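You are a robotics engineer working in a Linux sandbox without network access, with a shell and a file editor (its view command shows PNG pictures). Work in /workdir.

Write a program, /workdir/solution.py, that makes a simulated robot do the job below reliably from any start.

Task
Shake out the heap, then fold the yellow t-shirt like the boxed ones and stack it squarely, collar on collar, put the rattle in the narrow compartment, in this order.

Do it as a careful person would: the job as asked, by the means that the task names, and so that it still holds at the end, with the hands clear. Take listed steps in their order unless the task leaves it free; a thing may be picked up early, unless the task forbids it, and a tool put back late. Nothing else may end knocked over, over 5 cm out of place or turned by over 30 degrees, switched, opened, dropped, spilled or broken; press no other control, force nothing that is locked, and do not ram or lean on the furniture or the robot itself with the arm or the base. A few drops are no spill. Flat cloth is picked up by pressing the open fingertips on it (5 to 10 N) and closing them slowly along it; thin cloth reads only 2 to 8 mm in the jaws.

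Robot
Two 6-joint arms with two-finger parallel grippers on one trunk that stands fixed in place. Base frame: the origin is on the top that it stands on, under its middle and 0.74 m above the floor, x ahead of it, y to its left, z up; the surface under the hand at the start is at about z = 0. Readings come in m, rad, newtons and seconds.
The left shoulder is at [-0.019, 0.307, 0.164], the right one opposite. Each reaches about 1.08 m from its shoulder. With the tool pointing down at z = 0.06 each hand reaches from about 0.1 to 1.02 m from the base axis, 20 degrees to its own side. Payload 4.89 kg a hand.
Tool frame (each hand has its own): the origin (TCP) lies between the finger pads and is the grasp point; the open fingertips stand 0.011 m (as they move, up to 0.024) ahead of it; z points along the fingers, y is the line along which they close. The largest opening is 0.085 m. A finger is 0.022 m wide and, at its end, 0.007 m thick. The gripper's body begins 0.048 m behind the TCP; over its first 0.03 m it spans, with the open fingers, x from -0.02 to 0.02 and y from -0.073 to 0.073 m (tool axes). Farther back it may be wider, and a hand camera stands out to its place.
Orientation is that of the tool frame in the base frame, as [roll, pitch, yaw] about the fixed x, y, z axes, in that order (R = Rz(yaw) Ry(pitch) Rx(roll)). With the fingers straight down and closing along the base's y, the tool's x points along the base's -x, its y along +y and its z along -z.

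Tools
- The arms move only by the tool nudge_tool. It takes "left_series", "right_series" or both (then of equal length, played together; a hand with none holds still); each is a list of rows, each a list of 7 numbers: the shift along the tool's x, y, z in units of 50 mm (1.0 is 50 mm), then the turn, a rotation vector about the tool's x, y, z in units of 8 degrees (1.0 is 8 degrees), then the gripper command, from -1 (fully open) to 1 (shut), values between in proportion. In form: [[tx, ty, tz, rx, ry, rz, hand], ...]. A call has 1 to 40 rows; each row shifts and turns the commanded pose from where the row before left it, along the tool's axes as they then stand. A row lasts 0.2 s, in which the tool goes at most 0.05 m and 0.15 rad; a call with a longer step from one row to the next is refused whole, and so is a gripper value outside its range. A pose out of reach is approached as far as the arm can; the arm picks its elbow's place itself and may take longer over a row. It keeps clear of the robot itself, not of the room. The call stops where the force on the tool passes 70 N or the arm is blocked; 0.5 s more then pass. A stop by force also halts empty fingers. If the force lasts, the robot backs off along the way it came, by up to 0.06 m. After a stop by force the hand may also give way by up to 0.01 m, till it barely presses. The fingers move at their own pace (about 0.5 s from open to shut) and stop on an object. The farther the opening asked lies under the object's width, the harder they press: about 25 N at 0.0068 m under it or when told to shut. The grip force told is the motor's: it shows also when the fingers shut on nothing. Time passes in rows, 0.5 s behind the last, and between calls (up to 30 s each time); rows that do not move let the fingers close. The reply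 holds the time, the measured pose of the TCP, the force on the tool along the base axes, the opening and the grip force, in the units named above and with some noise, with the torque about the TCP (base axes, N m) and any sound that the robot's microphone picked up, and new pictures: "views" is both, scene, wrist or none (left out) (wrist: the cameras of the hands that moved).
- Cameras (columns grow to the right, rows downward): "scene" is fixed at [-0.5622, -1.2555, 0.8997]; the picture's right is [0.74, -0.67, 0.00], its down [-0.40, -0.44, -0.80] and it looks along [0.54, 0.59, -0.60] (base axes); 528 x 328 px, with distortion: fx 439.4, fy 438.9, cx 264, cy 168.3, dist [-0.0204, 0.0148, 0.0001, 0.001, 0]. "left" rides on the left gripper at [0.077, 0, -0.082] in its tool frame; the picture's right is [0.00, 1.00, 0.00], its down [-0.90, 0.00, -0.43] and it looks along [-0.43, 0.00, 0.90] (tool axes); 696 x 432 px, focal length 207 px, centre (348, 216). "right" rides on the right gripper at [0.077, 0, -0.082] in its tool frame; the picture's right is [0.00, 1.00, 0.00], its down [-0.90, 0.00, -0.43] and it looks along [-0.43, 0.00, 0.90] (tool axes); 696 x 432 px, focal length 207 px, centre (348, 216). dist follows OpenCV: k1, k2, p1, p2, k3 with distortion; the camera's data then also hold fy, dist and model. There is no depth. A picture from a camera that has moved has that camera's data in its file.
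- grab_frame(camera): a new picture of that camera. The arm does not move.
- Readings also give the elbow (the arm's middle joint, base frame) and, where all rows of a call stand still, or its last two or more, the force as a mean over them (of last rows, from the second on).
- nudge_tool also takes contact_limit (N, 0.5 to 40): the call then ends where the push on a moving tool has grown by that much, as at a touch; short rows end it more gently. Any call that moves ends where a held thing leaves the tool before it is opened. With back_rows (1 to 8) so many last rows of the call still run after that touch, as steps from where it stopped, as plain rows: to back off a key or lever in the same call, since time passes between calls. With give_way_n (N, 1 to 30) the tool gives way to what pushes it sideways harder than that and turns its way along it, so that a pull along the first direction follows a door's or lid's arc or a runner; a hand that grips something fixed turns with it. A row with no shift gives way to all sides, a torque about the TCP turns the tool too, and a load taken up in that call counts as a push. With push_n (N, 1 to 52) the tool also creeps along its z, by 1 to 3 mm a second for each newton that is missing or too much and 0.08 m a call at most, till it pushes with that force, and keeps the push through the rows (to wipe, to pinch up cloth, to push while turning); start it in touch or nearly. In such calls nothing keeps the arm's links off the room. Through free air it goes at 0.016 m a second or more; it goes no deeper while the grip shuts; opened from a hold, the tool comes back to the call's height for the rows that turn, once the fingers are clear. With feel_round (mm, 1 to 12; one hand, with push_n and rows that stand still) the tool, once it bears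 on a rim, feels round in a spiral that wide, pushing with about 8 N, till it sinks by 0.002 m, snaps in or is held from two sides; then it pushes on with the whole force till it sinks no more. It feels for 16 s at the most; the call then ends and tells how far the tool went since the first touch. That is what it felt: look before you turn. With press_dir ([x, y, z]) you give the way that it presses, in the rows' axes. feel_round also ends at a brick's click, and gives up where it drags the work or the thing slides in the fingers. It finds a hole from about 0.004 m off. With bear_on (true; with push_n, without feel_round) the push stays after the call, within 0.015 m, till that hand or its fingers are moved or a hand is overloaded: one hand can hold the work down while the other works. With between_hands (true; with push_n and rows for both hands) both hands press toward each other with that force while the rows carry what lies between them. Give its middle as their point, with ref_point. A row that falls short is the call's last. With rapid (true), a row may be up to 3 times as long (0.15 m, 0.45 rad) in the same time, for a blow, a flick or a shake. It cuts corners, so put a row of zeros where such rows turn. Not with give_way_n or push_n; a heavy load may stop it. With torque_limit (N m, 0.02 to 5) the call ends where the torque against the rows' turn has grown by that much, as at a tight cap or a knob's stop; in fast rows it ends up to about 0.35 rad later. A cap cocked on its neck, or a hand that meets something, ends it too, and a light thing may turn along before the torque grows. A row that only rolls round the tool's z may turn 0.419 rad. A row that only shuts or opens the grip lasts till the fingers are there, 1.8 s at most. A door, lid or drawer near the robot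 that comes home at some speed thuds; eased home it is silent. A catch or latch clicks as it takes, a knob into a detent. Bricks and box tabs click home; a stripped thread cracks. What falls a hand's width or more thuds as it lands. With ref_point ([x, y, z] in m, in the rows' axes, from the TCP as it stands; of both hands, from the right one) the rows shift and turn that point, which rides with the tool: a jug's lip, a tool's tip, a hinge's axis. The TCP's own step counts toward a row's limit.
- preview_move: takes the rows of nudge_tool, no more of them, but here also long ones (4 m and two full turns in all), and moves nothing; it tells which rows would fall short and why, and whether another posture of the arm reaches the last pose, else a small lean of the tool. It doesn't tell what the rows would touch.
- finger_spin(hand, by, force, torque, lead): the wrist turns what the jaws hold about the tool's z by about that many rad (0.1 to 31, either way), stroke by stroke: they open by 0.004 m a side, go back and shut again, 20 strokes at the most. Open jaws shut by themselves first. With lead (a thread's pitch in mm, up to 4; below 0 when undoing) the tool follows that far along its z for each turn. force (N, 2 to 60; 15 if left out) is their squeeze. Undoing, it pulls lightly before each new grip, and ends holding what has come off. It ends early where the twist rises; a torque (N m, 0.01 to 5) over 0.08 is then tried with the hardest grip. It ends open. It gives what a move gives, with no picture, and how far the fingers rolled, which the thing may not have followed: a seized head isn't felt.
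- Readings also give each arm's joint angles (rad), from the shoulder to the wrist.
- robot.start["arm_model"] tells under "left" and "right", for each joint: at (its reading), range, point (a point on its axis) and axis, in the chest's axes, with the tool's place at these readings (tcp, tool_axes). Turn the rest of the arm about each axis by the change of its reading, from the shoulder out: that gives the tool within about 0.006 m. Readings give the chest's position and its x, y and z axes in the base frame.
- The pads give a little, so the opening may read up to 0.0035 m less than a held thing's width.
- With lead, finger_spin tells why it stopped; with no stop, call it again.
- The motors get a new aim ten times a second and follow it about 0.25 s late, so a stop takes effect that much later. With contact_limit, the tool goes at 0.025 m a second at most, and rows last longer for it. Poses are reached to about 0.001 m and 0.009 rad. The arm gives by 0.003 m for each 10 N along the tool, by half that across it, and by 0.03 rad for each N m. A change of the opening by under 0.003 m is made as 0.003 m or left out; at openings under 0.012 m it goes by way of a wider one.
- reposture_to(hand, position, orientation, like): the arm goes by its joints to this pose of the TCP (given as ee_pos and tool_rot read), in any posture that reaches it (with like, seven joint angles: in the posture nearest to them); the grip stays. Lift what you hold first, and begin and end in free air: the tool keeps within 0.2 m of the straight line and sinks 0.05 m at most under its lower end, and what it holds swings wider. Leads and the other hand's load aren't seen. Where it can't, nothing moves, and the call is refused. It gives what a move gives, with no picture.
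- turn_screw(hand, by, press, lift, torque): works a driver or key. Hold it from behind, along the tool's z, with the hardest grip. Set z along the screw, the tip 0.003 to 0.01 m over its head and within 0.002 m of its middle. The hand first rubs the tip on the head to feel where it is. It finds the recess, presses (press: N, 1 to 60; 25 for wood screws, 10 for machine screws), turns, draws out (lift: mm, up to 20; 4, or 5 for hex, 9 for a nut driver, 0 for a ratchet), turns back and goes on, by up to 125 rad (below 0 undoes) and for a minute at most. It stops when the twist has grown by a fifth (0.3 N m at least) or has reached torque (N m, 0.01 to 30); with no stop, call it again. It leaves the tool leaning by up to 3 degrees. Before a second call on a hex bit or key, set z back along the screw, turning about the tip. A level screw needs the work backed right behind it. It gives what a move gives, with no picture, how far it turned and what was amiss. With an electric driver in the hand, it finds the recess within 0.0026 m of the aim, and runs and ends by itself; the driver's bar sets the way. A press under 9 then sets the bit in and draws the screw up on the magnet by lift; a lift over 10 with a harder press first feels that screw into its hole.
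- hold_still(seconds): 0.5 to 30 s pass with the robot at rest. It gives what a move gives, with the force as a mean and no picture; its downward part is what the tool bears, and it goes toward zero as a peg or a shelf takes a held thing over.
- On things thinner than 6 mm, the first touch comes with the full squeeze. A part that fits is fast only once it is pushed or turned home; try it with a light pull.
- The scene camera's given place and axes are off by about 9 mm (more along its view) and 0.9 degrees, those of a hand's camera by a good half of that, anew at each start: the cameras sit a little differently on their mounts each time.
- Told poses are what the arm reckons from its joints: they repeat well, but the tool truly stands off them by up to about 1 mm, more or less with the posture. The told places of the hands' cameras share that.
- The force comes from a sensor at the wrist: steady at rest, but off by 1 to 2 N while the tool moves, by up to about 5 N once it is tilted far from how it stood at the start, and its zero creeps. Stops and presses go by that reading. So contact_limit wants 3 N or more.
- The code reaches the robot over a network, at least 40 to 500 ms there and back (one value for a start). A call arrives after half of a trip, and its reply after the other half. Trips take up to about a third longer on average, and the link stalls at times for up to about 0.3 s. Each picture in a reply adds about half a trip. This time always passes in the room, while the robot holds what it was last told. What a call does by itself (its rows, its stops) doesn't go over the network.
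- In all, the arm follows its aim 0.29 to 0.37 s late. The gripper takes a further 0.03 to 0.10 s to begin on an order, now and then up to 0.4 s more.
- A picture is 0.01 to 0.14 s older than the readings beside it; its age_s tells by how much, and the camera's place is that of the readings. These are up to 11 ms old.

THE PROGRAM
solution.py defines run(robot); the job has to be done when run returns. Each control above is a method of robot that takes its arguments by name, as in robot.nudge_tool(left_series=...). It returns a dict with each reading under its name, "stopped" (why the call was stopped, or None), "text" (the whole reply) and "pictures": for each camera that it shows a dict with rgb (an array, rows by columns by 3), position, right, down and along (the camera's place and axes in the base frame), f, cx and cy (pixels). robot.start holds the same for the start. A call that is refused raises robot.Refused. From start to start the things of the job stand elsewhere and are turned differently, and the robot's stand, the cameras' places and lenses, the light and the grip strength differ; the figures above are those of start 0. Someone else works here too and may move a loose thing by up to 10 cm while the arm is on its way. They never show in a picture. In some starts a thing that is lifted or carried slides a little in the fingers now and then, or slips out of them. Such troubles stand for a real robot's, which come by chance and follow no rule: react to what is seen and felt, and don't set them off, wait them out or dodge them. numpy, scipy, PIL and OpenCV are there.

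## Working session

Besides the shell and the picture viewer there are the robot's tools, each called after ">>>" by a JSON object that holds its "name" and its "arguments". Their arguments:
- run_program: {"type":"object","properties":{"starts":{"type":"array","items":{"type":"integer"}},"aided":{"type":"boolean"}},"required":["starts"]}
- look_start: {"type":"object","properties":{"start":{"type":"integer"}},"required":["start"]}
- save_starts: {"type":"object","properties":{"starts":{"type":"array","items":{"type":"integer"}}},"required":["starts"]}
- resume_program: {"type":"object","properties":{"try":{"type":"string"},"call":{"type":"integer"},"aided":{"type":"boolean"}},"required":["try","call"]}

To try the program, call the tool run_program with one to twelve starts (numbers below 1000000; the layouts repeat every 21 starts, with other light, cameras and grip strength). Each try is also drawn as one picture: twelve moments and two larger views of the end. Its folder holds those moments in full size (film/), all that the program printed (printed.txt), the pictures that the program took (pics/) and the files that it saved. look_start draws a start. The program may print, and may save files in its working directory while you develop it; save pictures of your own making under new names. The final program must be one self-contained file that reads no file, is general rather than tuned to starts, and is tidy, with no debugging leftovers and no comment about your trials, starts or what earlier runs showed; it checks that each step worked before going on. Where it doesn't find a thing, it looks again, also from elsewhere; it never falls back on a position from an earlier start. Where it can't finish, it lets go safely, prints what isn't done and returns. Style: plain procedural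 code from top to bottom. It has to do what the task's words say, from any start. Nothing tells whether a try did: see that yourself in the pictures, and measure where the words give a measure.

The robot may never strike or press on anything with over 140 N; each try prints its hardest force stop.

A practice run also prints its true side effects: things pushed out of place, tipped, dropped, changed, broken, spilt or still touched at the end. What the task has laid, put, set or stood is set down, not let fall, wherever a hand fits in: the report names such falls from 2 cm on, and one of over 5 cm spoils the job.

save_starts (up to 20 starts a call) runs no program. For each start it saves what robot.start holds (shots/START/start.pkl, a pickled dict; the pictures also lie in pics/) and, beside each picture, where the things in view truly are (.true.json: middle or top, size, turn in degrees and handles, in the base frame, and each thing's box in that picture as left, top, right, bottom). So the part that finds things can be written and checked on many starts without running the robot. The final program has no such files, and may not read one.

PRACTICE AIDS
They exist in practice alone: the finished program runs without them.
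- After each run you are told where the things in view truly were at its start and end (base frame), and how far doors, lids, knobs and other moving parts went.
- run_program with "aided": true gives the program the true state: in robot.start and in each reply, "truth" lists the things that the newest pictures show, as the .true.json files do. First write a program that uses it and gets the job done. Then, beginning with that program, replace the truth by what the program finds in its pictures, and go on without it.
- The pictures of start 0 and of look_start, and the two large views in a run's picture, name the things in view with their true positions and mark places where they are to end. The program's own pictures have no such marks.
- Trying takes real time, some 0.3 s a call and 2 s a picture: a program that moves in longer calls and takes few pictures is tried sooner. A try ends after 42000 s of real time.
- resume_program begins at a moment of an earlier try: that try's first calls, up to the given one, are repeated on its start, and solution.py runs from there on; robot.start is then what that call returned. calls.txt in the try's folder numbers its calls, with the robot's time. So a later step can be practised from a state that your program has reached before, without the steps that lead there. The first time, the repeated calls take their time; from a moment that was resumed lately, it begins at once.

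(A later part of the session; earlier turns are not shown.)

```bash
cd /workdir && cat src/e_run.py; cat dev/hooks.py; cat dev/e11.py; cat dev/mk.sh; cat dev/sum.sh
```

```text
# ---------------------------------------------------------------- the job

def survey():
    """Finds the wall ahead, which bounds the arms' room, and tells where the heap lies."""
    pictures = look_from(OVER_SIDES)
    wall = find_wall(pictures[0]) or find_wall(look_from(OVER_MIDDLE)[0])
    if wall:
        S["wall"] = wall - 0.003
    return see_cloth(pictures)


def run(robot):
    undone = ["shaking out, folding and stacking the yellow t-shirt", "putting the rattle in the narrow compartment"]
    begin(robot)
    try:
        put_shirt_away(survey())
        undone.pop(0)
        put_rattle_away(S["pile"])
        undone.pop(0)
    except Trouble as trouble:
        print("Giving up:", trouble)
    try:
        set_down()
        travel({})
    except Trouble as trouble:
        print("The hands could not go to rest:", trouble)
    print("Not done: " + "; ".join(undone) if undone else "All done.")
# ---------------------------------------------------------------- development hooks
import time, pickle, traceback
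np.set_printoptions(precision=3, suppress=True, linewidth=200)
D = {"n": 0}
def print(*a):
    with open("log.txt", "a") as f: f.write(" ".join(str(x) for x in a) + "\n")
def spy(robot):
    for name in ("nudge_tool", "grab_frame"):
        pass
class Spy:
    def __init__(s, robot):
        s.r = robot; s.Refused = robot.Refused; s.start = dict(robot.start); D["truth"] = s.start.get("truth"); D["t"] = s.start.get("t", 0); D["call"] = 0
        if "arm_model" not in s.start:
            o = pickle.load(open("/workdir/shots/0/start.pkl", "rb")); s.start["arm_model"] = o["arm_model"]; s.start.setdefault("chest position", o["chest position"])
    def nudge_tool(s, **kw):
        t0 = time.time(); r = s.r.nudge_tool(**kw); D["call"] += 1
        hs = [h for h in HANDS if h + "_series" in kw]
        print("%3d move %2d rows t=%.1f dt=%.1f real %.0f" % (D["call"], len(kw[hs[0] + "_series"]), r["t"], r["t"] - D["t"], time.time() - t0),
              *["%s %s w=%.4f F=%s" % (h[0], np.array(r[h + "_ee_pos"]), r[h + "_width"], r[h + "_force"]) for h in hs], (r["stopped"] or "")[:110])
        if "sound" in r["text"] or "heard" in r["text"]: print("      ", [l for l in r["text"].split("\n") if "sound" in l or "heard" in l])
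        D["t"] = r["t"]
        return r
    def grab_frame(s, **kw):
        r = s.r.grab_frame(**kw); D["call"] += 1
        if r.get("truth"): D["truth"] = r["truth"]
        return r
    def __getattr__(s, k): return getattr(s.r, k)
def tee():
    for t in D.get("truth") or []:
        if t["name"].startswith("yellow"): return {k: v for k, v in t.items() if k not in ("name", "box")}
def save(name, **kw):
    D["n"] += 1
    pickle.dump({**kw, "truth": D.get("truth"), "wall": S["wall"], "call": D["call"], "pose": dict(S["pose"])}, open("p%03d_%s.pkl" % (D["n"], name), "wb"))
def slim(pictures): return [{**p, "free": p["free"].astype(np.float16)} for p in pictures]
_find_cloth, _find_pile, _first_clear = find_cloth, find_pile, first_clear
def find_cloth(pictures, z=0.005):
    c = _find_cloth(pictures, z); save("cloth", pictures=slim(pictures), z=z)
    print("  p%03d cloth" % D["n"], None if c is None else "size %.4f whole %s print %d" % (c["size"], c["whole"], len(c["print"])), tee())
    return c
def find_pile(pictures):
    c = _find_pile(pictures); save("pile", pictures=slim(pictures)); print("  p%03d pile" % D["n"], c, [t for t in D.get("truth") or [] if "narrow" in t["name"]]); return c
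def first_clear(plans):
    t0 = time.process_time(); p = _first_clear(plans); print("  plan room %.3f cpu %.1f" % (p["room"], time.process_time() - t0), {h: v[:7] for h, v in p["spots"].items()}, p.get("lean", ""), p.get("way_to_lay", "")); return p
def shows(sh): return "score %.2f front %s " % (sh["score"], sh["front_up"]) + " ".join("%s %.1f/%.1f" % (k[:3], *sh["shows"][k]) for k in ("collar", "shoulder", "sleeve", "cuff", "side", "hem"))
def peek(*cams):
    for c in cams: save(c, pic=S["robot"].grab_frame(camera=c)["pictures"][c])
    print("  peek p%03d" % D["n"], tee())
def start_no():
    return [0.573, 0.552, 0.553, 0.579, 0.559, 0.52, 0.483, 0.504, 0.572, 0.548, 0.56, 0.545].index(round(tee()["centre"][0], 3))
_find_rattle, _find_compartment = find_rattle, find_compartment
def true(name): return [{k: v for k, v in t.items() if k in ("centre", "top", "yaw", "tilt")} for t in D.get("truth") or [] if name in t["name"]]
def find_rattle(picture):
    r = _find_rattle(picture); save("rattle", pic=slim([picture])[0]); print("  p%03d rattle" % D["n"], r and (r["middle"], round(heading(r["axis"]))), true("rattle")); return r
def find_compartment(picture, pile):
    r = _find_compartment(picture, pile); save("comp", pic=slim([picture])[0], pile=pile); print("  p%03d comp" % D["n"], r, true("narrow")); return r
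def start_no():
    import os
    return int(os.getcwd().split("start")[-1])
def stage(*a): print("STAGE t=%.0f" % D["t"], *a)
def watched(name, tell=lambda out, *a: ""):
    f = globals()[name]
    def g(*a, **k):
        stage(">", name)
        try: out = f(*a, **k)
        except Trouble as t:
            stage("<", name, type(t).__name__, t); raise
        stage("<", name, tell(out, *a)); return out
    globals()[name] = g
def brief(r): return " ".join("%s=%s" % (k, np.round(r[k], 3)) for k in ("origin", "axis", "length", "width") if k in r)
for n in ("shake_by_one_end", "shake_by_far_ends", "shake_by_shoulders", "shake_by_hem", "tow", "put_rattle_away", "set_down"): watched(n)
for n in ("shake_out", "fold_side", "fold_hem", "turn_over"): watched(n, lambda out, *a: brief(out[1]))
watched("see_stack", lambda out, *a: out[1])
_read_shirt, _is_neat, _faces_up = read_shirt, is_neat, faces_up
def read_shirt(cloth):
    sh = _read_shirt(cloth); print("READ p%03d size %.3f" % (D["n"], cloth["size"]), shows(sh), "flat", flat_place(cloth, sh) is not None, "hem", find_hem(cloth) is not None); return sh
def is_neat(cloth, pack, length, width):
    ok = _is_neat(cloth, pack, length, width); u, v = in_shirt(pack, cloth["outline"]).T
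    print("NEAT p%03d" % D["n"], ok, brief(pack), "want %.3f %.3f" % (length, width), "out %.3f %.3f" % (np.abs(v).max() - pack["width"] / 2, u.max() - pack["length"])); return ok
def faces_up(cloth, pack):
    ok = _faces_up(cloth, pack); print("FACE", ok, "%.4f" % (len(cloth["print"]) * PIXEL ** 2), in_shirt(pack, np.median(cloth["print"], axis=0)) if len(cloth["print"]) else ""); return ok
_run = run
def run(robot):
    try: _run(Spy(robot))
    except Exception: print(traceback.format_exc())
_put = put_shirt_away
_shake_out = shake_out
def shake_out(cloth):
    if S["shakes left"] == 26: S["shakes left"] = 12
    return _shake_out(cloth)
cd /workdir; cat src/[a-y]_*.py dev/hooks.py dev/$1.py > solution.py
# usage: sum.sh run starts...
r=$1; shift
for s in "$@"; do echo; echo "=== $s"; grep -E "STAGE.*(>|Trouble|Blocked)|READ|NEAT|FACE|Trying|Giving|Traceback|Error|All done|Not done" runs/${r}_start$s/log.txt | sed 's/STAGE //; s/shake_by_//; s/READ //; s/size //; s/score //; s/front True/F/; s/front False/b/; s/flat True/FLAT/; s/flat False//; s/hem True/HEM/; s/hem False//; s/0\.\([0-9]\)\//.\1\//g; s/\/0\./\/./g; s/origin=//; s/axis=//' | awk '/^t=.*>/{printf "%s %s ", $1, $3; next}{print}'; done
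```

```bash
cd /workdir && cat src/d_rattle.py; cat dev/dry.py; cat dev/drychain.py; cat /tmp/t11.py; cat dev/cache.py
```

```text
# ---------------------------------------------------------------- putting the rattle away

OPEN_TABLE = np.array([0.33, -0.10])
RATTLE_VIEWS = [("right", (0.24, -0.06), 0.22, 0, (-20, 0)), ("left", (0.22, 0.12), 0.22, 0, (-20, 0)),
                ("right", (0.14, -0.13), 0.20, 30, (-15, 0)), ("right", (0.42, -0.30), 0.29, 0, (0, 0)),
                ("right", (0.40, -0.65), 0.29, 0, (-10, 0)), ("right", (0.16, -0.74), 0.25, 0, (-15, 0)),
                ("left", (0.45, 0.22), 0.29, 0, (0, 0))]


def see_rattle():
    for hand, *view in RATTLE_VIEWS:
        if route({hand: at(*view, WIDE)}):
            rattle = find_rattle(*look_from({hand: at(*view, WIDE)}))
            if rattle:
                return rattle
    raise Trouble("the rattle is not in sight")


def over_compartment(pile):
    """Pictures of the narrow compartment, from one place after another."""
    place = on_shirt(pile, pile["length"] + 0.054, 0.0)
    for shift, lean in (((0.09, -0.03), (-15, 0)), ((0.08, -0.09), (-15, 10)), ((0.14, -0.03), (-20, 0))):
        view = {"right": at(place + shift, 0.22, 0, lean, WIDE)}
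        if route(view):
            yield look_from(view)[0]


def see_compartment(pile):
    for picture in over_compartment(pile):
        compartment = find_compartment(picture, pile)
        if compartment:
            return compartment
    raise Trouble("the narrow compartment is not in sight")


def beside_rattle(point, yaw, pitch, roll, back=0.0, **rest):
    """The waypoint with the fingers round a point of the rattle, or that far back from it; the rattle lies along yaw."""
    axes = turn([0, 0, np.radians(yaw)]) @ turn([np.radians(roll), 0, 0]) @ turn([0, np.radians(pitch), 0]) @ UPRIGHT
    tips = point + (0.009 - back) * axes[:, 2]
    return at(tips[:2], tips[2], *attitude(axes, yaw), **rest)


def rattle_plans(rattle, compartment, pile):
    """Ways to carry the rattle: straight to the compartment or, where that can't be done, out onto the open table."""
    def plan(hand, shift, yaw, pitch, roll, goal, goal_yaw, goal_roll, via):
        point = rattle["middle"] + np.r_[shift * rattle["axis"], 0]
        out, clear = point + (0.04, 0, 0.03), np.r_[max(point[0], 0.22), point[1], max(point[2] + 0.05, 0.08)]
        opening = 0.06 if shift else 0.04
        return {"hand": hand, "stays": hand == "right" and len(via) > 0, "width": BALL if shift else 0.012,
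                "hover": beside_rattle(point, yaw, pitch, roll, 0.075, grip=WIDE),
                "reach": [beside_rattle(point, yaw, pitch, roll, 0.045, grip=opening), beside_rattle(point, yaw, pitch, roll, pace=0.02)],
                "carry": [beside_rattle(out, yaw, pitch, roll, pace=0.025), beside_rattle(clear, yaw, pitch, roll)]
                + [beside_rattle(place, yaw + (goal_yaw - yaw) * part, pitch, 0) for place, part in via]
                + [beside_rattle(goal, goal_yaw, pitch, goal_roll, back) for back in (0.14 if via else 0.06, 0.012)],
                "lower": [beside_rattle(goal, goal_yaw, pitch, goal_roll, -0.012, pace=0.003)],
                "leave": [at(grip=opening - 0.01), beside_rattle(goal, goal_yaw, pitch, goal_roll, 0.14, pace=0.03)]}

    facing = heading(rattle["axis"])
    toward_pile = -pile["axis"]
    via = [(np.r_[0.37, -0.28, 0.16], 0.4), (np.r_[0.31, -0.64, 0.17], 0.8)]
    for pitch in (0, 15, -15, 28, -28):
        for yaw in yaws_for("right", facing + 90):
            for goal_yaw in yaws_for("right", heading(compartment["axis"]) + 90):
                goal = np.r_[compartment["middle"], 0.004 + BALL / 2]
                roll = 12 * np.sign(across(along(goal_yaw)) @ toward_pile)
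                yield plan("right", 0.0, yaw, pitch, 0, goal, goal_yaw, roll, via)
    if np.linalg.norm(rattle["middle"][:2] - OPEN_TABLE) > 0.05:
        ball = BALLS_APART / 2
        ways = [(shift, twist, pitch, roll) for shift, twists in ((0.0, [0]), (ball, [0, 25, -25]), (-ball, [0, 25, -25]))
                for twist in twists for pitch in (0, 15, -15, 28, -28) + (42, -42) * (shift != 0) for roll in (0, 14, -14)]
        for shift, twist, pitch, roll in sorted(ways, key=lambda way: np.abs(way) @ (800, 1, 1, 2)):
            for hand in HANDS if rattle["middle"][1] > 0 else HANDS[::-1]:
                for yaw in yaws_for(hand, facing + twist + 90):
                    yield plan(hand, shift, yaw, pitch, roll, np.r_[OPEN_TABLE, BALL / 2], np.clip(yaw, -60, 60), roll, [])


def carry_rattle(rattle, compartment, pile):
    """Takes the rattle one stage on. Tells where it is seen instead, if not where expected, and whether it has arrived."""
    best = None
    for plan in rattle_plans(rattle, compartment, pile):
        hand = plan["hand"]
        found = route({hand: plan["hover"]}, {hand: plan["reach"] + plan["carry"] + plan["lower"] + plan["leave"]})
        if found and (best is None or found[1] > best[1] + 0.002) and in_reach(chain(found[0], {hand: plan["reach"] + plan["carry"][:2]})):
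            best = (*found, plan)
        if best and best[1] > 0.008:
            break
    if best is None:
        raise Trouble("no clear way to the rattle")
    way, _, plan = best
    hand = plan["hand"]
    move(way)
    seen = find_rattle(take_picture(hand))
    if seen is None or np.linalg.norm(seen["middle"] - rattle["middle"]) > 0.006 or abs(seen["axis"] @ rattle["axis"]) < 0.99:
        return seen, False
    move({hand: plan["reach"] + [at(grip=plan["width"] - 0.01)]})
    if abs(S["width"][hand] - plan["width"]) > 0.007:
        raise Trouble("the fingers missed the rattle")
    move({hand: plan["carry"]})
    if S["width"][hand] < plan["width"] - 0.007:
        raise Trouble("the rattle slipped from the fingers")
    move({hand: plan["lower"]}, contact_limit=4.0)
    move({hand: plan["leave"]})
    return None, plan["stays"]


def rattle_is_in(compartment, pile):
    for picture in over_compartment(pile):
        rattle = find_rattle(picture)
        if rattle:
            u, v = in_shirt({"origin": compartment["middle"], "axis": compartment["axis"]}, rattle["middle"][:2])
            return abs(u) < compartment["length"] / 2 and abs(v) < 0.03 and rattle["middle"][2] < 0.04
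    return False


def put_rattle_away(pile):
    compartment, rattle = see_compartment(pile), None
    for _ in range(12):
        try:
            rattle, arrived = carry_rattle(rattle or see_rattle(), compartment, pile)
        except Trouble as trouble:
            print("Trying again:", trouble)
            rattle, arrived = None, S["pose"]["right"][1] < -0.55
            set_down()
        if arrived and rattle_is_in(compartment, pile):
            return
    raise Trouble("the rattle would not go into its compartment")
# kinematics-only dry run of the steps on drawn shirts
exec(open('/workdir/dev/off.py').read())
class Dry(Rb):
    def __init__(s, st):
        Rb.__init__(s, st); s.r=dict(s.start); s.t=0; s.rows=0
    def nudge_tool(s, views='none', rapid=False, contact_limit=None, **kw):
        r=dict(s.r)
        for h in HANDS:
            rows=kw.get(h+'_series')
            if not rows: continue
            assert len(rows)<=40
            p=np.array(r[h+'_ee_pos']); R=Rotation.from_euler('xyz',r[h+'_tool_rot']).as_matrix(); q=np.array(r[h+'_joint angles'])
            for w in rows:
                w=np.array(w); k=3 if rapid else 1
                assert np.linalg.norm(w[:3])<=k+1e-6 and np.linalg.norm(w[3:6])*np.radians(8)<=0.15*k+1e-6 and abs(w[6])<=1,w
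                p=p+R@w[:3]*0.05; R=R@turn(w[3:6]*np.radians(8)); S['tool'][h]=(p,R); q2=angles_for(h,q,measured_pose(h)); assert q2 is not None,('reach',h,p); q=q2
            r[h+'_ee_pos']=list(p); r[h+'_tool_rot']=list(Rotation.from_matrix(R).as_euler('xyz')); r[h+'_joint angles']=list(q); r[h+'_width']=max(0.004,(1-w[6])/2*0.085); n=len(rows)
            r[h+'_force']=[0,0,8 if p[2]<0.04 else 0]
        s.t+=0.2*n+0.9; s.r=r; r['stopped']=None; return r
def drawn(poly):
    area=(-0.1,-1.0,0.75,0.56); m=np.zeros((567,1040),np.uint8)
    cv2.fillPoly(m,[np.int32(((np.array(poly)-area[:2])/PIXEL)[:,::-1])],1); c=shape_of(m>0,area); c['print']=[]; c['whole']=True; return c
def drawn_shirt(o,a):
    sh={'origin':np.array(o,float),'axis':along(a),'front_up':False}; return drawn(on_shirt(sh,*pattern()[0].T)),sh
_fc=first_clear
def first_clear(plans):
    t0=time.time(); p=_fc(plans); print('   room %.3f cpu %.1f'%(p['room'],time.time()-t0),{h:v[:6] for h,v in p['spots'].items()},p.get('lean',''),p.get('way_to_lay',''), {h:v[-1][:6] for h,v in row_poses(p['path']).items()} if 0 else ''); return p
def tryit(name,f,*a):
    t=S['robot'].t; print(name)
    try: f(*a); print('   sim %.0f'%(S['robot'].t-t))
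    except Trouble as e: print('   TROUBLE',e)
def why(path):
    rows, angles = row_poses(path), dict(S["angles"]); balls = {hand: arm_balls(hand, angles[hand]) for hand in HANDS}; least=(1,'')
    for i in range(len(next(iter(rows.values())))):
        for hand in rows:
            q=angles[hand]; angles[hand] = angles_for(hand, q, rows[hand][i])
            if angles[hand] is None: return 'reach %s %s from %s'%(hand,rows[hand][i],q)
            b=balls[hand] = arm_balls(hand, angles[hand]); g=[room_gap(x[None]) for x in b]; k=np.argmin(g)
            least=min(least,(g[k],'room %s ball %d %s at %s'%(hand,k,b[k],rows[hand][i])))
            least=min(least,(gap_between(b[:6],b[-6:])-0.01,'self %s at %s'%(hand,rows[hand][i])))
        l, r = balls["left"][:, None], balls["right"][None]
        d=np.linalg.norm(l[..., :3] - r[..., :3], axis=2) - l[..., 3] - r[..., 3]-0.01
        least=min(least,(d.min(),'arms %s at %s'%(np.unravel_index(d.argmin(),d.shape),[rows[h][i][:6] for h in rows])))
    return '%.3f %s'%least
_cl=clearance; VERB=[0]
def clearance(path):
    c=_cl(path)
    if VERB[0]>0 and c<0.012: VERB[0]-=1; print('     ',why(path))
    return c
def layout(st):
    th=[t for f in glob.glob(f'/workdir/shots/{st}/pics/*.true.json') for t in json.load(open(f))['things']]
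    n=[t for t in th if 'narrow' in t['name']]; r=[t for t in th if t['name']=='rattle']
    if not n: return None,r
    a=wrap(n[0]['yaw']+90,180); pc=np.array(n[0]['top'][:2])+0.173*along(a)
    return {'origin':pc+along(a)*0.115,'axis':-along(a),'length':0.229,'width':0.189,'top':0.046,'c':pc,'a':a,'comp':np.array(n[0]['top'][:2])},r
exec(open('/workdir/dev/dry.py').read())
# full folding chain on drawn shirts, both orientations, both walls
def strip_of(sh,w=0.187,L=0.42):
    return drawn(on_shirt(sh,np.array([0.01,0.01,L,L]),np.array([-w/2,w/2,w/2,-w/2])))
def half_of(sh,side,crease):
    p=pattern()[0].copy(); p[:,1]=side*np.minimum(side*p[:,1],crease); return drawn(on_shirt(sh,*p.T))
Q=[]
def see_cloth(pictures=None,z=0.005):
    if pictures is None: travel(OVER_MIDDLE)
    return Q.pop(0)
def look_from(poses): travel(poses); return [1]
import itertools
for wall in (0.742,0.69):
  far=min(wall,0.73)-0.125
  for name,o,a in (('collar far',(far+0.06,-0.04),180),('collar far turned',(far+0.06,-0.02),186),('collar near',(0.245-0.06,-0.04),0),('collar near turned',(0.245-0.06,-0.06),6),('hem laid',(min(wall,0.73)-0.10+0.02-0.43,-0.04),0)):
    print('=====',wall,name)
    begin(Dry(0)); S['wall']=wall; pile=S['pile']=layout(0)[0]; travel(OVER_MIDDLE)
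    c,sh=drawn_shirt(o,a); cr=0.09
    Q[:]=[half_of(sh,1,cr)]; tryit('side +',fold_side,c,sh,1,cr)
    c=half_of(sh,1,cr); Q[:]=[strip_of(sh)]; tryit('side -',fold_side,c,sh,-1,cr)
    c=strip_of(sh); st=rectangle(c,sh['axis']); Q[:]=[strip_of(sh,L=0.235)]; tryit('hem',fold_hem,c,st,pile)
    c=strip_of(sh,L=0.235); pk=rectangle(c,sh['axis']); Q[:]=[c]; tryit('turn',turn_over,c,pk,pile)
    mid=(S['pose']['right'][:2]); 
    e=on_shirt(pk,pk['length']+0.005-0.035,0.); stand=e+pk['axis']*pk['length']; end=stand-pk['axis']*(pk['length']-0.02+abs(stand[0]-np.clip(stand[0],0.24,wall-0.11)))
    s2={'origin':end+pk['axis']*(0.235-0.015),'axis':-pk['axis']}; print('   pack after', s2)
    for st_no in (0,1,6,7,12):
        pl=layout(st_no)[0]
        if pl is None or (wall<0.7)!=(st_no in (1,6,7)): continue
        travel({}); tryit('tow %d'%st_no,tow,rectangle(strip_of(s2,L=0.24),s2['axis']),pl)
exec(open('/workdir/dev/dry.py').read())
C=pickle.load(open('/tmp/cloths.pkl','rb'))
c=C['018_start211/p006'][0]
begin(Dry(0)); S['wall']=0.69; S['pile']=layout(0)[0]; travel(OVER_MIDDLE); h=find_hem(c); print(h, on_shirt(h,LENGTH,0.))
VERB[0]=4
tryit('hem',shake_by_hem,c,h)
# cache outlines of all saved cloth states
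exec(open('/workdir/dev/off.py').read())
C=pickle.load(open('/tmp/cloths.pkl','rb')) if os.path.exists('/tmp/cloths.pkl') and not os.environ.get('FRESH') else {}
for f in sorted(glob.glob('/workdir/runs/*/p*_cloth.pkl')):
    k=f[14:-10]
    if k in C: continue
    d=pickle.load(open(f,'rb')); S['wall']=d['wall']
    try: c=find_cloth(d['pictures'],d['z'])
    except Exception as e: print(k,e); continue
    t=[t for t in d.get('truth') or [] if t['name'].startswith('yellow')]
    if c is not None: C[k]=(c,t[0] if t else None,d['wall'])
pickle.dump(C,open('/tmp/cloths.pkl','wb')); print(len(C))
```

```bash
cd /workdir && ls runs; sh dev/sum.sh 020 $(ls runs | grep '^020' | sed 's/020_start//') | cut -c1-190
```

```text
002_start1
003_start0
004_start0
005_start0
005_start1
005_start2
005_start4
006_start0
006_start1
006_start10
006_start11
006_start2
006_start3
006_start4
006_start5
006_start6
006_start7
006_start8
006_start9
007_start0
007_start1
007_start2
007_start3
007_start4
007_start5
008_start0
008_start1
008_start2
008_start3
008_start4
008_start5
009_start2
010_start5
011_start2
012_start2
013_start2
014_start2
015_start2
016_start106
016_start107
016_start111
016_start112
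016_start115
016_start116
016_start117
016_start118
016_start120
016_start121
016_start122
016_start125
017_start112
018_start200
018_start201
018_start202
018_start203
018_start204
018_start205
018_start206
018_start207
018_start208
018_start209
018_start210
018_start211
019_start207
020_start212
020_start213
020_start214
020_start215
020_start216
020_start217
020_start218
020_start219
020_start220
020_start223
020_start230
020_start232
021_start220
022_start220

=== 212
t=14 shake_out p003 0.030 0.48 b col .8/1.0 sho .3/.4 sle .1/.0 cuf .0/.0 sid .0/.0 hem .0/.0  
t=14 one_end p004 0.060 0.65 b col .5/.8 sho .9/.0 sle 1.0/.0 cuf .5/.0 sid .0/.0 hem .0/.0  
t=41 far_ends p005 0.092 1.35 b col .9/1.0 sho 1.0/1.0 sle 1.0/.3 cuf 1.0/.3 sid .7/.0 hem .0/.0  
t=68 shoulders p006 0.126 0.97 F col .0/.4 sho .2/1.0 sle .1/.6 cuf .0/.4 sid .9/.9 hem .3/1.0  HEM
t=97 hem p007 0.136 1.41 F col .8/.8 sho 1.0/1.0 sle .3/.5 cuf .2/.2 sid .8/.9 hem 1.0/1.0 FLAT HEM
t=121 shoulders p008 0.129 1.13 b col .2/.0 sho .9/.0 sle .9/.6 cuf .8/.4 sid .6/.7 hem .9/.6  HEM
t=142 hem t=157 < hem Trouble a hand lost the cloth
Trying again: a hand lost the cloth
t=157 set_down p009 0.056 0.82 b col .8/.8 sho .6/1.0 sle .3/.8 cuf .0/.0 sid .0/.0 hem .0/.0  
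t=174 far_ends p010 0.093 0.99 b col 1.0/.1 sho 1.0/.0 sle .9/.0 cuf .9/.3 sid 1.0/.0 hem .1/.0  HEM
t=201 hem p011 0.115 0.82 b col .0/.0 sho 1.0/.0 sle .7/.0 cuf .8/.2 sid .9/.5 hem .7/.0  
t=224 one_end p012 0.047 0.85 b col .8/.8 sho .7/1.0 sle .2/1.0 cuf .0/.1 sid .0/.0 hem .0/.0  
t=252 far_ends p013 0.092 1.26 F col .8/1.0 sho .8/1.0 sle .0/.9 cuf .3/.9 sid .0/.8 hem .0/.0  
t=283 shoulders p014 0.116 0.58 b col .0/.0 sho .0/.0 sle .1/.5 cuf .0/.6 sid .6/.3 hem .8/.7  HEM
t=309 hem p015 0.128 1.32 b col .9/.9 sho 1.0/1.0 sle .5/.3 cuf .5/.5 sid .8/.6 hem .2/.0 FLAT HEM
t=332 fold_side t=352 fold_side t=372 fold_hem NEAT p017 True [ 0.222 -0.016] [ 0.996 -0.094] length=0.422 width=0.184 want 0.418 0.180 out 0.005 0.012
t=390 turn_over NEAT p018 True [ 0.223 -0.019] [ 0.997 -0.078] length=0.229 width=0.185 want 0.217 0.186 out 0.008 0.001
NEAT p019 True [ 0.63  -0.033] [-0.999 -0.035] length=0.228 width=0.185 want 0.225 0.186 out 0.004 0.002
FACE True 0.0024 [0.129 0.007]
NEAT p021 True [ 0.63  -0.032] [-0.999 -0.041] length=0.228 width=0.185 want 0.224 0.185 out 0.005 0.003
t=425 tow t=450 see_stack NEAT p022 True [ 0.353 -0.693] [-0.998  0.055] length=0.234 width=0.188 want 0.224 0.185 out 0.008 0.003
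FACE True 0.0024 [0.139 0.008]
t=454 put_rattle_away t=510 set_down All done.

=== 213
t=15 shake_out p004 0.030 0.48 b col .8/1.0 sho .3/.4 sle .1/.0 cuf .0/.0 sid .0/.0 hem .0/.0  
t=15 one_end p005 0.047 0.73 b col .5/.9 sho .9/1.0 sle .1/.8 cuf .0/.1 sid .0/.0 hem .0/.0  
t=39 far_ends p006 0.052 0.82 b col .3/.2 sho 1.0/.9 sle .8/1.0 cuf .0/.5 sid .0/.0 hem .0/.0  
t=62 one_end p007 0.039 0.62 b col .4/.7 sho .4/1.0 sle .3/.8 cuf .0/.0 sid .0/.0 hem .0/.0  
t=86 far_ends p008 0.095 1.28 b col .9/.9 sho .9/1.0 sle .1/1.0 cuf .2/.8 sid .0/1.0 hem .0/.1  
t=112 shoulders p009 0.121 0.84 F col .7/.7 sho .7/.8 sle .6/.1 cuf .2/.0 sid .2/.3 hem .4/.0  HEM
t=137 shoulders p010 0.110 0.58 b col .0/.0 sho .6/.3 sle .8/.0 cuf .4/.0 sid .5/.6 hem .0/.0  HEM
t=159 hem p011 0.133 1.49 F col .8/.8 sho 1.0/1.0 sle .7/.8 cuf .7/.6 sid .8/.8 hem .0/.0 FLAT HEM
t=184 shoulders p012 0.125 0.96 b col .0/.0 sho .0/.0 sle .7/.6 cuf .2/.7 sid .9/.9 hem .8/1.0  HEM
t=205 hem p013 0.128 1.25 F col .9/.9 sho 1.0/1.0 sle .6/.3 cuf .5/.0 sid .8/.7 hem .0/.0 FLAT HEM
t=228 shoulders p014 0.122 0.84 b col .0/.0 sho .0/.0 sle .6/.4 cuf .4/.3 sid .8/1.0 hem .7/1.0  HEM
t=249 one_end p015 0.053 0.60 b col .4/.8 sho .8/.5 sle 1.0/.0 cuf .0/.0 sid .0/.0 hem .0/.0  
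t=278 far_ends p016 0.061 0.56 b col .8/.5 sho .0/.9 sle .0/.3 cuf .0/.0 sid .0/.9 hem .0/.0  
t=301 < shake_out Trouble the shirt would not lie flat
t=301 set_down Giving up: the shirt would not come out neat
t=305 set_down Not done: shaking out, folding and stacking the yellow t-shirt; putting the rattle in the narrow compartment

=== 214
t=10 shake_out p003 0.030 0.47 b col .8/.9 sho .3/.4 sle .1/.0 cuf .0/.0 sid .0/.0 hem .0/.0  
t=10 one_end p004 0.063 0.68 b col .1/.7 sho .6/1.0 sle .8/.4 cuf .1/.0 sid .0/.0 hem .0/.0  
t=35 far_ends p005 0.090 1.33 b col 1.0/1.0 sho 1.0/1.0 sle 1.0/.1 cuf 1.0/.3 sid .7/.0 hem .0/.0  
t=56 shoulders p006 0.119 0.73 F col .0/.4 sho .4/1.0 sle .0/.6 cuf .0/.5 sid .6/.5 hem .0/.0  HEM
t=79 hem p007 0.132 1.40 F col .9/.9 sho 1.0/1.0 sle .4/.6 cuf .1/.3 sid .9/.9 hem .5/.4 FLAT HEM
t=98 shoulders p008 0.128 1.01 b col .0/.0 sho .1/.0 sle 1.0/.3 cuf .9/.1 sid .8/1.0 hem 1.0/.9  HEM
t=118 hem p009 0.139 1.53 F col .5/.9 sho 1.0/1.0 sle .4/.7 cuf .0/.9 sid .7/1.0 hem 1.0/1.0 FLAT HEM
t=138 shoulders p010 0.126 0.92 b col .0/.0 sho .1/.0 sle .6/.5 cuf .4/.2 sid .9/1.0 hem 1.0/1.0  HEM
t=156 one_end p011 0.062 0.58 b col .8/.5 sho .3/.5 sle .1/.9 cuf .2/.1 sid .0/.0 hem .0/.0  
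t=184 far_ends p012 0.082 0.77 b col .0/.0 sho 1.0/.0 sle 1.0/.0 cuf .8/.0 sid .5/.0 hem 1.0/.5  
t=204 one_end p013 0.057 0.61 F col .5/.8 sho .0/.2 sle .9/.4 cuf .2/.1 sid .0/.0 hem .0/.0  
t=228 far_ends p014 0.072 0.59 F col .9/.0 sho 1.0/.0 sle .9/.0 cuf .2/.0 sid .0/.2 hem .0/.0  HEM
t=251 hem p015 0.071 0.62 b col .9/.6 sho .5/.9 sle .0/.4 cuf .0/.1 sid .2/.0 hem .0/.0  HEM
t=271 < shake_out Trouble the shirt would not lie flat
t=271 set_down Giving up: the shirt would not come out neat
t=274 set_down Not done: shaking out, folding and stacking the yellow t-shirt; putting the rattle in the narrow compartment

=== 215
t=12 shake_out p003 0.030 0.49 b col .8/1.0 sho .3/.4 sle .1/.0 cuf .0/.0 sid .0/.0 hem .0/.0  
t=12 one_end p004 0.047 0.70 b col .5/.8 sho .9/.1 sle 1.0/.0 cuf .5/.0 sid .0/.0 hem .0/.0  
t=37 far_ends p005 0.086 1.30 b col 1.0/1.0 sho 1.0/1.0 sle 1.0/.2 cuf 1.0/.1 sid .7/.0 hem .0/.0  
t=61 shoulders p006 0.123 0.81 F col .0/.4 sho .2/1.0 sle .1/.7 cuf .0/.0 sid .6/.9 hem .1/.9  HEM
t=84 hem p007 0.129 1.38 F col .9/1.0 sho 1.0/1.0 sle .3/.5 cuf .0/.3 sid .9/.9 hem .6/.9 FLAT HEM
t=105 shoulders p008 0.130 1.11 b col .0/.0 sho .1/.0 sle .9/.5 cuf .9/.3 sid 1.0/1.0 hem 1.0/1.0  HEM
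t=124 hem p009 0.138 1.57 F col .9/.6 sho 1.0/1.0 sle .6/.9 cuf .7/.8 sid .9/.8 hem .0/.3 FLAT HEM
t=145 shoulders p010 0.131 1.28 b col .5/.7 sho 1.0/1.0 sle .5/.4 cuf .0/.4 sid .9/.8 hem .6/.8 FLAT HEM
t=169 fold_side t=185 fold_side t=200 fold_hem NEAT p012 False [ 0.661 -0.042] [-1.     0.004] length=0.428 width=0.174 want 0.418 0.180 out 0.006 0.003
t=200 < fold_hem Trouble the sides are not folded neatly
t=200 set_down t=205 shake_out p013 0.069 0.52 b col .8/.5 sho .0/.8 sle .2/.8 cuf .0/.3 sid .0/.0 hem .0/.0  
t=205 one_end p014 0.057 0.55 b col .5/.2 sho .0/1.0 sle .0/1.0 cuf .0/.5 sid .0/.0 hem .0/.0  
t=230 far_ends p015 0.092 1.22 F col 1.0/.9 sho 1.0/.9 sle .7/.8 cuf .0/.9 sid .0/.1 hem .0/.1  
t=255 shoulders p016 0.129 1.24 b col .5/.3 sho 1.0/1.0 sle .4/.8 cuf .2/.8 sid .8/.2 hem .5/.8  HEM
t=283 hem p017 0.127 1.26 b col .8/.8 sho 1.0/1.0 sle .4/.4 cuf .1/.5 sid .9/.5 hem .0/.6 FLAT HEM
t=304 fold_side t=322 fold_side t=338 fold_hem NEAT p019 False [ 0.22 -0.03] [ 1.    -0.006] length=0.43 width=0.167 want 0.418 0.180 out 0.005 0.007
t=338 < fold_hem Trouble the sides are not folded neatly
t=338 set_down t=342 shake_out p020 0.068 0.54 b col .3/.8 sho .7/.0 sle .8/.2 cuf .4/.0 sid .0/.0 hem .0/.0  
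t=342 one_end p021 0.059 0.58 b col .8/.1 sho .0/.7 sle .6/.7 cuf .0/.3 sid .0/.0 hem .0/.0  
t=367 < shake_out Trouble the shirt would not lie flat
t=367 set_down Giving up: the shirt would not come out neat
t=371 set_down Not done: shaking out, folding and stacking the yellow t-shirt; putting the rattle in the narrow compartment

=== 216
t=10 shake_out p003 0.029 0.48 b col .8/1.0 sho .3/.4 sle .1/.0 cuf .0/.0 sid .0/.0 hem .0/.0  
t=10 one_end p004 0.048 0.77 b col .9/.6 sho .4/1.0 sle .0/.7 cuf .0/.7 sid .0/.0 hem .0/.0  
t=31 far_ends p005 0.048 0.52 F col .2/.0 sho 1.0/.0 sle 1.0/.0 cuf .9/.0 sid .2/.0 hem .0/.0  
t=53 one_end p006 0.055 0.60 F col .3/.8 sho .8/.1 sle 1.0/.0 cuf .2/.0 sid .0/.1 hem .0/.0  
t=76 far_ends p007 0.074 0.79 b col .2/.2 sho 1.0/.9 sle .7/1.0 cuf .6/.1 sid .0/.0 hem .0/.0  HEM
t=98 hem p008 0.122 0.80 F col .5/.0 sho .9/1.0 sle .0/.2 cuf .0/.4 sid .8/.7 hem .0/.0  HEM
t=116 hem p009 0.126 0.94 F col .6/.6 sho .9/1.0 sle .1/.4 cuf .0/.3 sid .8/.6 hem .0/.0 FLAT HEM
t=135 shoulders p010 0.119 0.76 b col .0/.0 sho .0/.0 sle .0/.6 cuf .5/.9 sid .2/.8 hem .7/.7  HEM
t=155 hem p011 0.110 0.81 F col .5/.6 sho .9/.8 sle .3/.0 cuf .0/.0 sid .7/.8 hem .0/.0  HEM
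t=174 shoulders p012 0.095 0.69 b col .5/.9 sho .9/.0 sle .8/.0 cuf .6/.0 sid .1/.0 hem .1/.0  HEM
t=191 one_end p013 0.050 0.46 b col .7/.8 sho .9/.1 sle .0/.0 cuf .0/.0 sid .0/.0 hem .0/.0  
t=219 far_ends p014 0.073 0.59 b col .2/.6 sho .9/1.0 sle .0/1.0 cuf .0/.1 sid .0/.0 hem .0/.0  HEM
t=239 hem p015 0.112 1.10 b col .9/.9 sho .4/1.0 sle .5/.9 cuf .1/.4 sid .0/.7 hem .0/.0  
t=258 < shake_out Trouble the shirt would not lie flat
t=258 set_down Giving up: the shirt would not come out neat
t=261 set_down Not done: shaking out, folding and stacking the yellow t-shirt; putting the rattle in the narrow compartment

=== 217
t=10 shake_out p003 0.029 0.48 b col .8/.9 sho .3/.5 sle .1/.0 cuf .0/.0 sid .0/.0 hem .0/.0  
t=10 one_end p004 0.042 0.73 F col .8/.6 sho .1/1.0 sle .0/.8 cuf .0/.6 sid .0/.0 hem .0/.0  
t=31 far_ends p005 0.047 0.54 F col .2/.0 sho .7/.0 sle .9/.0 cuf .4/.0 sid .7/.0 hem .0/.0  
t=51 one_end p006 0.063 0.78 F col .6/.9 sho 1.0/.8 sle .8/.0 cuf .5/.0 sid .0/.0 hem .0/.0  
t=74 far_ends p007 0.095 0.67 b col .0/.0 sho .0/.0 sle .0/.0 cuf .6/.8 sid .8/.8 hem .1/.8  HEM
t=94 hem p008 0.125 1.05 F col 1.0/1.0 sho 1.0/.9 sle .4/.5 cuf .0/.0 sid .1/.8 hem .0/.0 FLAT HEM
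t=114 shoulders p009 0.124 1.14 b col .0/.0 sho .0/.0 sle .7/.6 cuf .8/.9 sid .9/.9 hem .9/.9  HEM
t=135 hem p010 0.120 1.07 F col .9/.8 sho .9/.9 sle .0/.7 cuf .0/.0 sid .8/.8 hem .0/.0  HEM
t=160 shoulders p011 0.111 0.63 b col .9/.5 sho .0/.9 sle .0/.8 cuf .0/.4 sid .1/.1 hem .0/.2  HEM
t=178 hem p012 0.116 0.95 F col .7/.0 sho .5/.9 sle .0/.7 cuf .0/.9 sid .6/.8 hem .0/.0  HEM
t=197 one_end p013 0.052 0.65 F col .7/.8 sho .7/.0 sle .8/.0 cuf .4/.0 sid .0/.0 hem .0/.0  
t=222 far_ends p014 0.071 0.53 b col .8/.7 sho .9/1.0 sle .0/.1 cuf .0/.3 sid .0/.0 hem .0/.0  
t=242 one_end p015 0.042 0.59 F col .9/.3 sho .1/.0 sle .0/.8 cuf .0/.9 sid .0/.0 hem .0/.0  
t=266 < shake_out Trouble the shirt would not lie flat
t=266 set_down Giving up: the shirt would not come out neat
t=269 set_down Not done: shaking out, folding and stacking the yellow t-shirt; putting the rattle in the narrow compartment

=== 218
t=12 shake_out p003 0.030 0.47 b col .8/.9 sho .2/.5 sle .1/.0 cuf .0/.0 sid .0/.0 hem .0/.0  
t=12 one_end p004 0.062 0.66 b col .5/.8 sho .9/.0 sle 1.0/.0 cuf .5/.0 sid .0/.0 hem .0/.0  
t=39 far_ends p005 0.090 1.33 F col 1.0/1.0 sho 1.0/1.0 sle 1.0/.3 cuf 1.0/.0 sid .8/.0 hem .0/.0  
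t=63 shoulders t=75 < shoulders Trouble a move ended early: stopped in row 5 (right hand): the force on the tool passed its limit at 86 N (the readings are from after the stop); the commande
Trying again: a move ended early: stopped in row 5 (right hand): the force on the tool passed its limit at 86 N (the readings are from after the stop); the commanded pose is now the measured
t=75 set_down p006 0.089 1.31 b col 1.0/1.0 sho 1.0/1.0 sle .9/.3 cuf 1.0/.0 sid .9/.0 hem .0/.0  
t=81 shoulders p007 0.121 0.75 F col .7/.5 sho .1/.7 sle .0/.2 cuf .0/.6 sid .7/.6 hem .0/.0  HEM
t=106 hem p008 0.132 1.49 F col .9/.9 sho 1.0/1.0 sle .3/.5 cuf .3/.5 sid 1.0/.9 hem .9/.5 FLAT HEM
t=126 shoulders p009 0.130 1.15 b col .0/.0 sho .0/.0 sle .9/.6 cuf 1.0/.3 sid 1.0/1.0 hem 1.0/1.0  HEM
t=151 hem p010 0.133 1.44 F col 1.0/.9 sho .9/1.0 sle .0/.9 cuf .3/.9 sid .9/.9 hem .0/.1 FLAT HEM
t=173 shoulders p011 0.122 0.80 b col .0/.0 sho .0/.0 sle .5/.3 cuf .4/.1 sid 1.0/1.0 hem .7/1.0  HEM
t=194 one_end p012 0.053 0.76 b col .6/.5 sho 1.0/.5 sle .5/.4 cuf .0/.8 sid .0/.0 hem .0/.0  
t=219 far_ends p013 0.098 1.43 b col 1.0/1.0 sho 1.0/1.0 sle .6/.9 cuf .4/.8 sid .0/1.0 hem .0/.1  
t=244 shoulders p014 0.121 0.89 F col .0/.0 sho .0/.0 sle .3/.7 cuf .4/.5 sid .9/.9 hem 1.0/1.0  HEM
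t=270 hem p015 0.132 1.35 F col .8/.9 sho 1.0/1.0 sle .6/.3 cuf .5/.1 sid .9/.9 hem .7/.1 FLAT HEM
t=291 < shake_out Trouble the shirt would not lie flat
t=291 set_down Giving up: the shirt would not come out neat
t=295 set_down Not done: shaking out, folding and stacking the yellow t-shirt; putting the rattle in the narrow compartment

=== 219
t=10 shake_out p003 0.030 0.48 b col .8/.9 sho .3/.5 sle .1/.0 cuf .0/.0 sid .0/.0 hem .0/.0  
t=10 one_end p004 0.050 0.70 b col .2/.9 sho .3/.8 sle .9/.1 cuf .3/.0 sid .0/.0 hem .0/.0  
t=33 far_ends p005 0.066 0.54 b col .2/.2 sho 1.0/.1 sle .8/.0 cuf .3/.5 sid .0/.0 hem .0/.0  
t=54 one_end p006 0.041 0.51 b col .5/.8 sho .9/.0 sle .4/.0 cuf .5/.0 sid .0/.0 hem .0/.0  
t=77 far_ends p007 0.092 1.11 b col .9/.9 sho .4/.9 sle .0/.9 cuf .1/.8 sid .0/.9 hem .0/.1  
t=102 one_end p008 0.044 0.66 b col .4/.8 sho .9/.7 sle .6/.2 cuf .0/.0 sid .0/.0 hem .0/.0  
t=126 far_ends p009 0.105 0.75 b col .0/.0 sho .0/.0 sle .0/.0 cuf .7/.3 sid 1.0/.8 hem 1.0/1.0  HEM
t=147 hem p010 0.137 1.32 F col .9/.9 sho 1.0/1.0 sle .4/.5 cuf .0/.1 sid .2/.9 hem 1.0/.9 FLAT HEM
t=166 shoulders p011 0.133 1.26 b col .2/.0 sho 1.0/.0 sle .8/.8 cuf .4/.5 sid 1.0/1.0 hem .9/1.0  HEM
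t=184 hem p012 0.125 1.15 F col 1.0/1.0 sho .7/.8 sle .3/.6 cuf .1/.0 sid .9/.9 hem .0/.0 FLAT HEM
t=203 shoulders p013 0.118 0.74 b col .0/.0 sho .0/.0 sle .6/.0 cuf .7/.0 sid .9/.8 hem .9/.7  HEM
t=221 hem p014 0.122 1.18 F col .5/.8 sho 1.0/1.0 sle .7/.4 cuf .4/.0 sid .9/.8 hem .0/.0 FLAT HEM
t=239 shoulders p015 0.117 0.61 b col .0/.0 sho .0/.0 sle .2/.1 cuf .0/.5 sid .7/.8 hem .7/.9  HEM
t=260 < shake_out Trouble the shirt would not lie flat
t=260 set_down Giving up: the shirt would not come out neat
t=263 set_down Not done: shaking out, folding and stacking the yellow t-shirt; putting the rattle in the narrow compartment

=== 220
t=10 shake_out p003 0.030 0.47 b col .5/.0 sho .7/.0 sle .6/.0 cuf .6/.0 sid .0/.0 hem .0/.0  
t=10 one_end p004 0.060 0.79 F col .6/.8 sho 1.0/.8 sle .8/.0 cuf .3/.0 sid .0/.0 hem .0/.0  
t=35 far_ends p005 0.098 0.66 b col .0/.0 sho .0/.0 sle .0/.1 cuf .1/.7 sid .6/.9 hem 1.0/1.0  HEM
t=57 hem p006 0.135 1.22 F col .8/.8 sho 1.0/1.0 sle .4/.4 cuf .1/.0 sid .2/.9 hem 1.0/.9 FLAT HEM
t=76 shoulders p007 0.125 1.07 b col .0/.0 sho .0/.0 sle .8/.5 cuf .9/.5 sid .9/1.0 hem 1.0/.9  HEM
t=97 hem p008 0.132 1.29 F col .7/.7 sho 1.0/1.0 sle .8/.3 cuf .8/.0 sid .9/.7 hem .0/.0 FLAT HEM
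t=117 shoulders p009 0.118 0.73 b col .0/.0 sho .0/.0 sle .1/.4 cuf .7/.2 sid .6/.9 hem .6/1.0  HEM
t=136 hem p010 0.121 1.12 F col 1.0/.9 sho 1.0/.8 sle .6/.0 cuf .0/.0 sid .9/.9 hem .0/.0 FLAT HEM
t=155 shoulders p011 0.121 0.84 b col .0/.0 sho .0/.0 sle .0/.4 cuf .6/.6 sid .9/.9 hem .8/1.0  HEM
t=174 one_end p012 0.047 0.84 b col .9/.6 sho 1.0/1.0 sle .5/.6 cuf .0/.3 sid .0/.0 hem .0/.0  
t=197 far_ends p013 0.101 1.54 b col .8/1.0 sho 1.0/1.0 sle .9/1.0 cuf .5/.9 sid .0/1.0 hem .0/.1  
t=219 shoulders p014 0.130 1.44 F col 1.0/1.0 sho 1.0/1.0 sle .4/.4 cuf .3/.0 sid .9/.8 hem .9/.8 FLAT HEM
t=241 shoulders p015 0.138 1.79 b col .9/.9 sho 1.0/1.0 sle .8/1.0 cuf .2/.9 sid .9/1.0 hem .9/1.0 FLAT HEM
t=263 fold_side t=279 fold_side t=295 fold_hem NEAT p017 True [ 0.67  -0.054] [-1.     0.006] length=0.439 width=0.181 want 0.418 0.182 out 0.004 0.006
t=295 < fold_hem Blocked no clear way to take hold of the cloth
t=295 set_down Giving up: the shirt would not come out neat
t=300 set_down Not done: shaking out, folding and stacking the yellow t-shirt; putting the rattle in the narrow compartment

=== 223
t=12 shake_out p003 0.030 0.48 b col .8/1.0 sho .3/.4 sle .1/.0 cuf .0/.0 sid .0/.0 hem .0/.0  
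t=12 one_end p004 0.051 0.86 b col .7/.7 sho 1.0/.7 sle 1.0/.0 cuf .6/.0 sid .0/.0 hem .0/.0  
t=37 far_ends p005 0.054 0.71 b col .3/.4 sho 1.0/1.0 sle .8/.4 cuf .0/.2 sid .0/.0 hem .0/.0  
t=61 one_end p006 0.035 0.59 b col .5/.8 sho .9/.9 sle .1/.1 cuf .0/.0 sid .0/.0 hem .0/.0  
t=86 one_end p007 0.053 0.49 b col .9/.5 sho .5/.8 sle .0/.2 cuf .0/.2 sid .0/.0 hem .0/.0  
t=113 far_ends p008 0.057 0.88 F col 1.0/.5 sho 1.0/.9 sle .6/.4 cuf .0/.3 sid .0/.0 hem .0/.0  
t=139 one_end p009 0.039 0.69 F col 1.0/.5 sho 1.0/.0 sle .9/.0 cuf .2/.0 sid .0/.0 hem .0/.0  
t=164 one_end p010 0.049 0.62 b col .4/.8 sho .8/.0 sle 1.0/.0 cuf .5/.0 sid .0/.0 hem .0/.0  
t=189 far_ends p011 0.094 1.37 b col 1.0/.9 sho 1.0/.8 sle 1.0/.1 cuf .9/.5 sid .9/.0 hem .1/.0  
t=213 shoulders p012 0.127 1.00 F col .0/.3 sho .3/1.0 sle .6/.5 cuf .0/.4 sid .8/1.0 hem .2/.8  HEM
t=238 hem p013 0.132 1.43 F col 1.0/.9 sho 1.0/1.0 sle .3/.4 cuf .1/.1 sid 1.0/1.0 hem 1.0/1.0 FLAT HEM
t=258 shoulders p014 0.126 1.08 b col .0/.0 sho .0/.0 sle .9/.5 cuf 1.0/.2 sid 1.0/1.0 hem 1.0/1.0  HEM
t=280 hem p015 0.130 1.34 F col 1.0/.9 sho .9/1.0 sle .1/.9 cuf .0/.8 sid .7/.9 hem .0/.0 FLAT HEM
t=304 < shake_out Trouble the shirt would not lie flat
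t=304 set_down Giving up: the shirt would not come out neat
t=308 set_down Not done: shaking out, folding and stacking the yellow t-shirt; putting the rattle in the narrow compartment

=== 230
t=10 shake_out p003 0.030 0.48 b col .8/.9 sho .3/.5 sle .1/.0 cuf .0/.0 sid .0/.0 hem .0/.0  
t=10 one_end p004 0.059 0.74 F col .5/.8 sho 1.0/.7 sle 1.0/.0 cuf .1/.0 sid .0/.0 hem .0/.0  
t=34 far_ends p005 0.094 0.68 b col .0/.0 sho .0/.0 sle .0/.1 cuf .2/.7 sid .7/.9 hem 1.0/.8  HEM
t=53 hem p006 0.126 0.83 F col .0/.0 sho .4/.9 sle .4/.7 cuf .0/.0 sid .9/.9 hem .0/.6  HEM
t=72 hem p007 0.127 0.88 F col .2/.0 sho .5/.9 sle .3/.8 cuf .0/.3 sid .8/.6 hem .0/.7  HEM
t=92 one_end p008 0.051 0.71 F col .8/.8 sho .1/.8 sle .3/.4 cuf .6/.0 sid .0/.0 hem .0/.0  
t=117 far_ends p009 0.076 0.48 b col .0/.2 sho .0/1.0 sle .0/.8 cuf .0/.5 sid .0/.1 hem .0/.3  HEM
t=137 hem p010 0.121 0.98 b col .9/.9 sho 1.0/1.0 sle .4/.4 cuf .0/.0 sid .0/.7 hem .0/.1 FLAT HEM
t=156 fold_side t=172 fold_side t=187 fold_hem NEAT p012 True [ 0.186 -0.05 ] [1.   0.03] length=0.431 width=0.17 want 0.418 0.177 out 0.006 0.006
t=208 turn_over NEAT p013 True [ 0.183 -0.048] [0.999 0.044] length=0.222 width=0.178 want 0.211 0.183 out 0.003 0.002
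NEAT p014 True [ 0.58  -0.023] [-0.995 -0.102] length=0.214 width=0.185 want 0.219 0.183 out 0.007 0.002
FACE True 0.0024 [0.128 0.004]
NEAT p016 True [ 0.58  -0.024] [-0.995 -0.104] length=0.213 width=0.186 want 0.227 0.186 out 0.007 0.002
t=236 tow t=261 see_stack NEAT p017 True [ 0.334 -0.732] [-0.997  0.073] length=0.226 width=0.188 want 0.227 0.186 out 0.008 0.002
FACE True 0.0022 [0.145 0.002]
t=265 put_rattle_away t=295 set_down All done.

=== 232
t=12 shake_out p004 0.030 0.46 b col .8/.9 sho .2/.4 sle .1/.0 cuf .0/.0 sid .0/.0 hem .0/.0  
t=12 one_end p005 0.057 0.69 b col .4/.8 sho .6/1.0 sle .9/.1 cuf .1/.0 sid .0/.0 hem .0/.0  
t=37 far_ends p006 0.064 0.58 b col .3/.2 sho 1.0/.2 sle .9/.0 cuf .4/.3 sid .0/.0 hem .0/.0  
t=57 one_end p007 0.051 0.52 F col .9/.5 sho .2/.9 sle .1/.6 cuf .0/.1 sid .0/.0 hem .0/.0  
t=81 far_ends p008 0.078 0.68 F col .0/.0 sho .0/.5 sle .0/1.0 cuf .0/.8 sid .1/.2 hem .9/.8  HEM
t=106 hem p009 0.114 0.73 F col .9/.9 sho .7/.9 sle .2/.3 cuf .2/.0 sid .1/.0 hem .0/.0  HEM
t=125 hem p010 0.121 0.84 F col .8/.9 sho .8/.1 sle .1/.8 cuf .0/.3 sid .4/.2 hem .0/.3  HEM
t=144 one_end p011 0.052 0.66 F col .9/.5 sho .1/.8 sle .2/.8 cuf .0/.0 sid .1/.0 hem .0/.0  
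t=170 far_ends p012 0.067 0.61 b col .0/.0 sho .7/.0 sle 1.0/.0 cuf 1.0/.0 sid .5/.0 hem .1/.0  
t=190 one_end p013 0.047 0.64 F col .8/.5 sho .0/.8 sle .0/.8 cuf .0/.6 sid .0/.1 hem .0/.0  
t=213 far_ends p014 0.076 0.65 b col .2/.3 sho .0/1.0 sle .0/.9 cuf .0/.6 sid .0/.7 hem .0/.0  
t=233 one_end p015 0.045 0.78 F col .9/.6 sho .6/1.0 sle .0/.9 cuf .0/.2 sid .0/.0 hem .0/.0  
t=257 far_ends p016 0.088 1.05 F col .7/.9 sho 1.0/.4 sle .2/.8 cuf .0/.6 sid .0/1.0 hem .0/.1  
t=280 < shake_out Trouble the shirt would not lie flat
t=280 set_down Giving up: the shirt would not come out neat
t=283 set_down Not done: shaking out, folding and stacking the yellow t-shirt; putting the rattle in the narrow compartment
```

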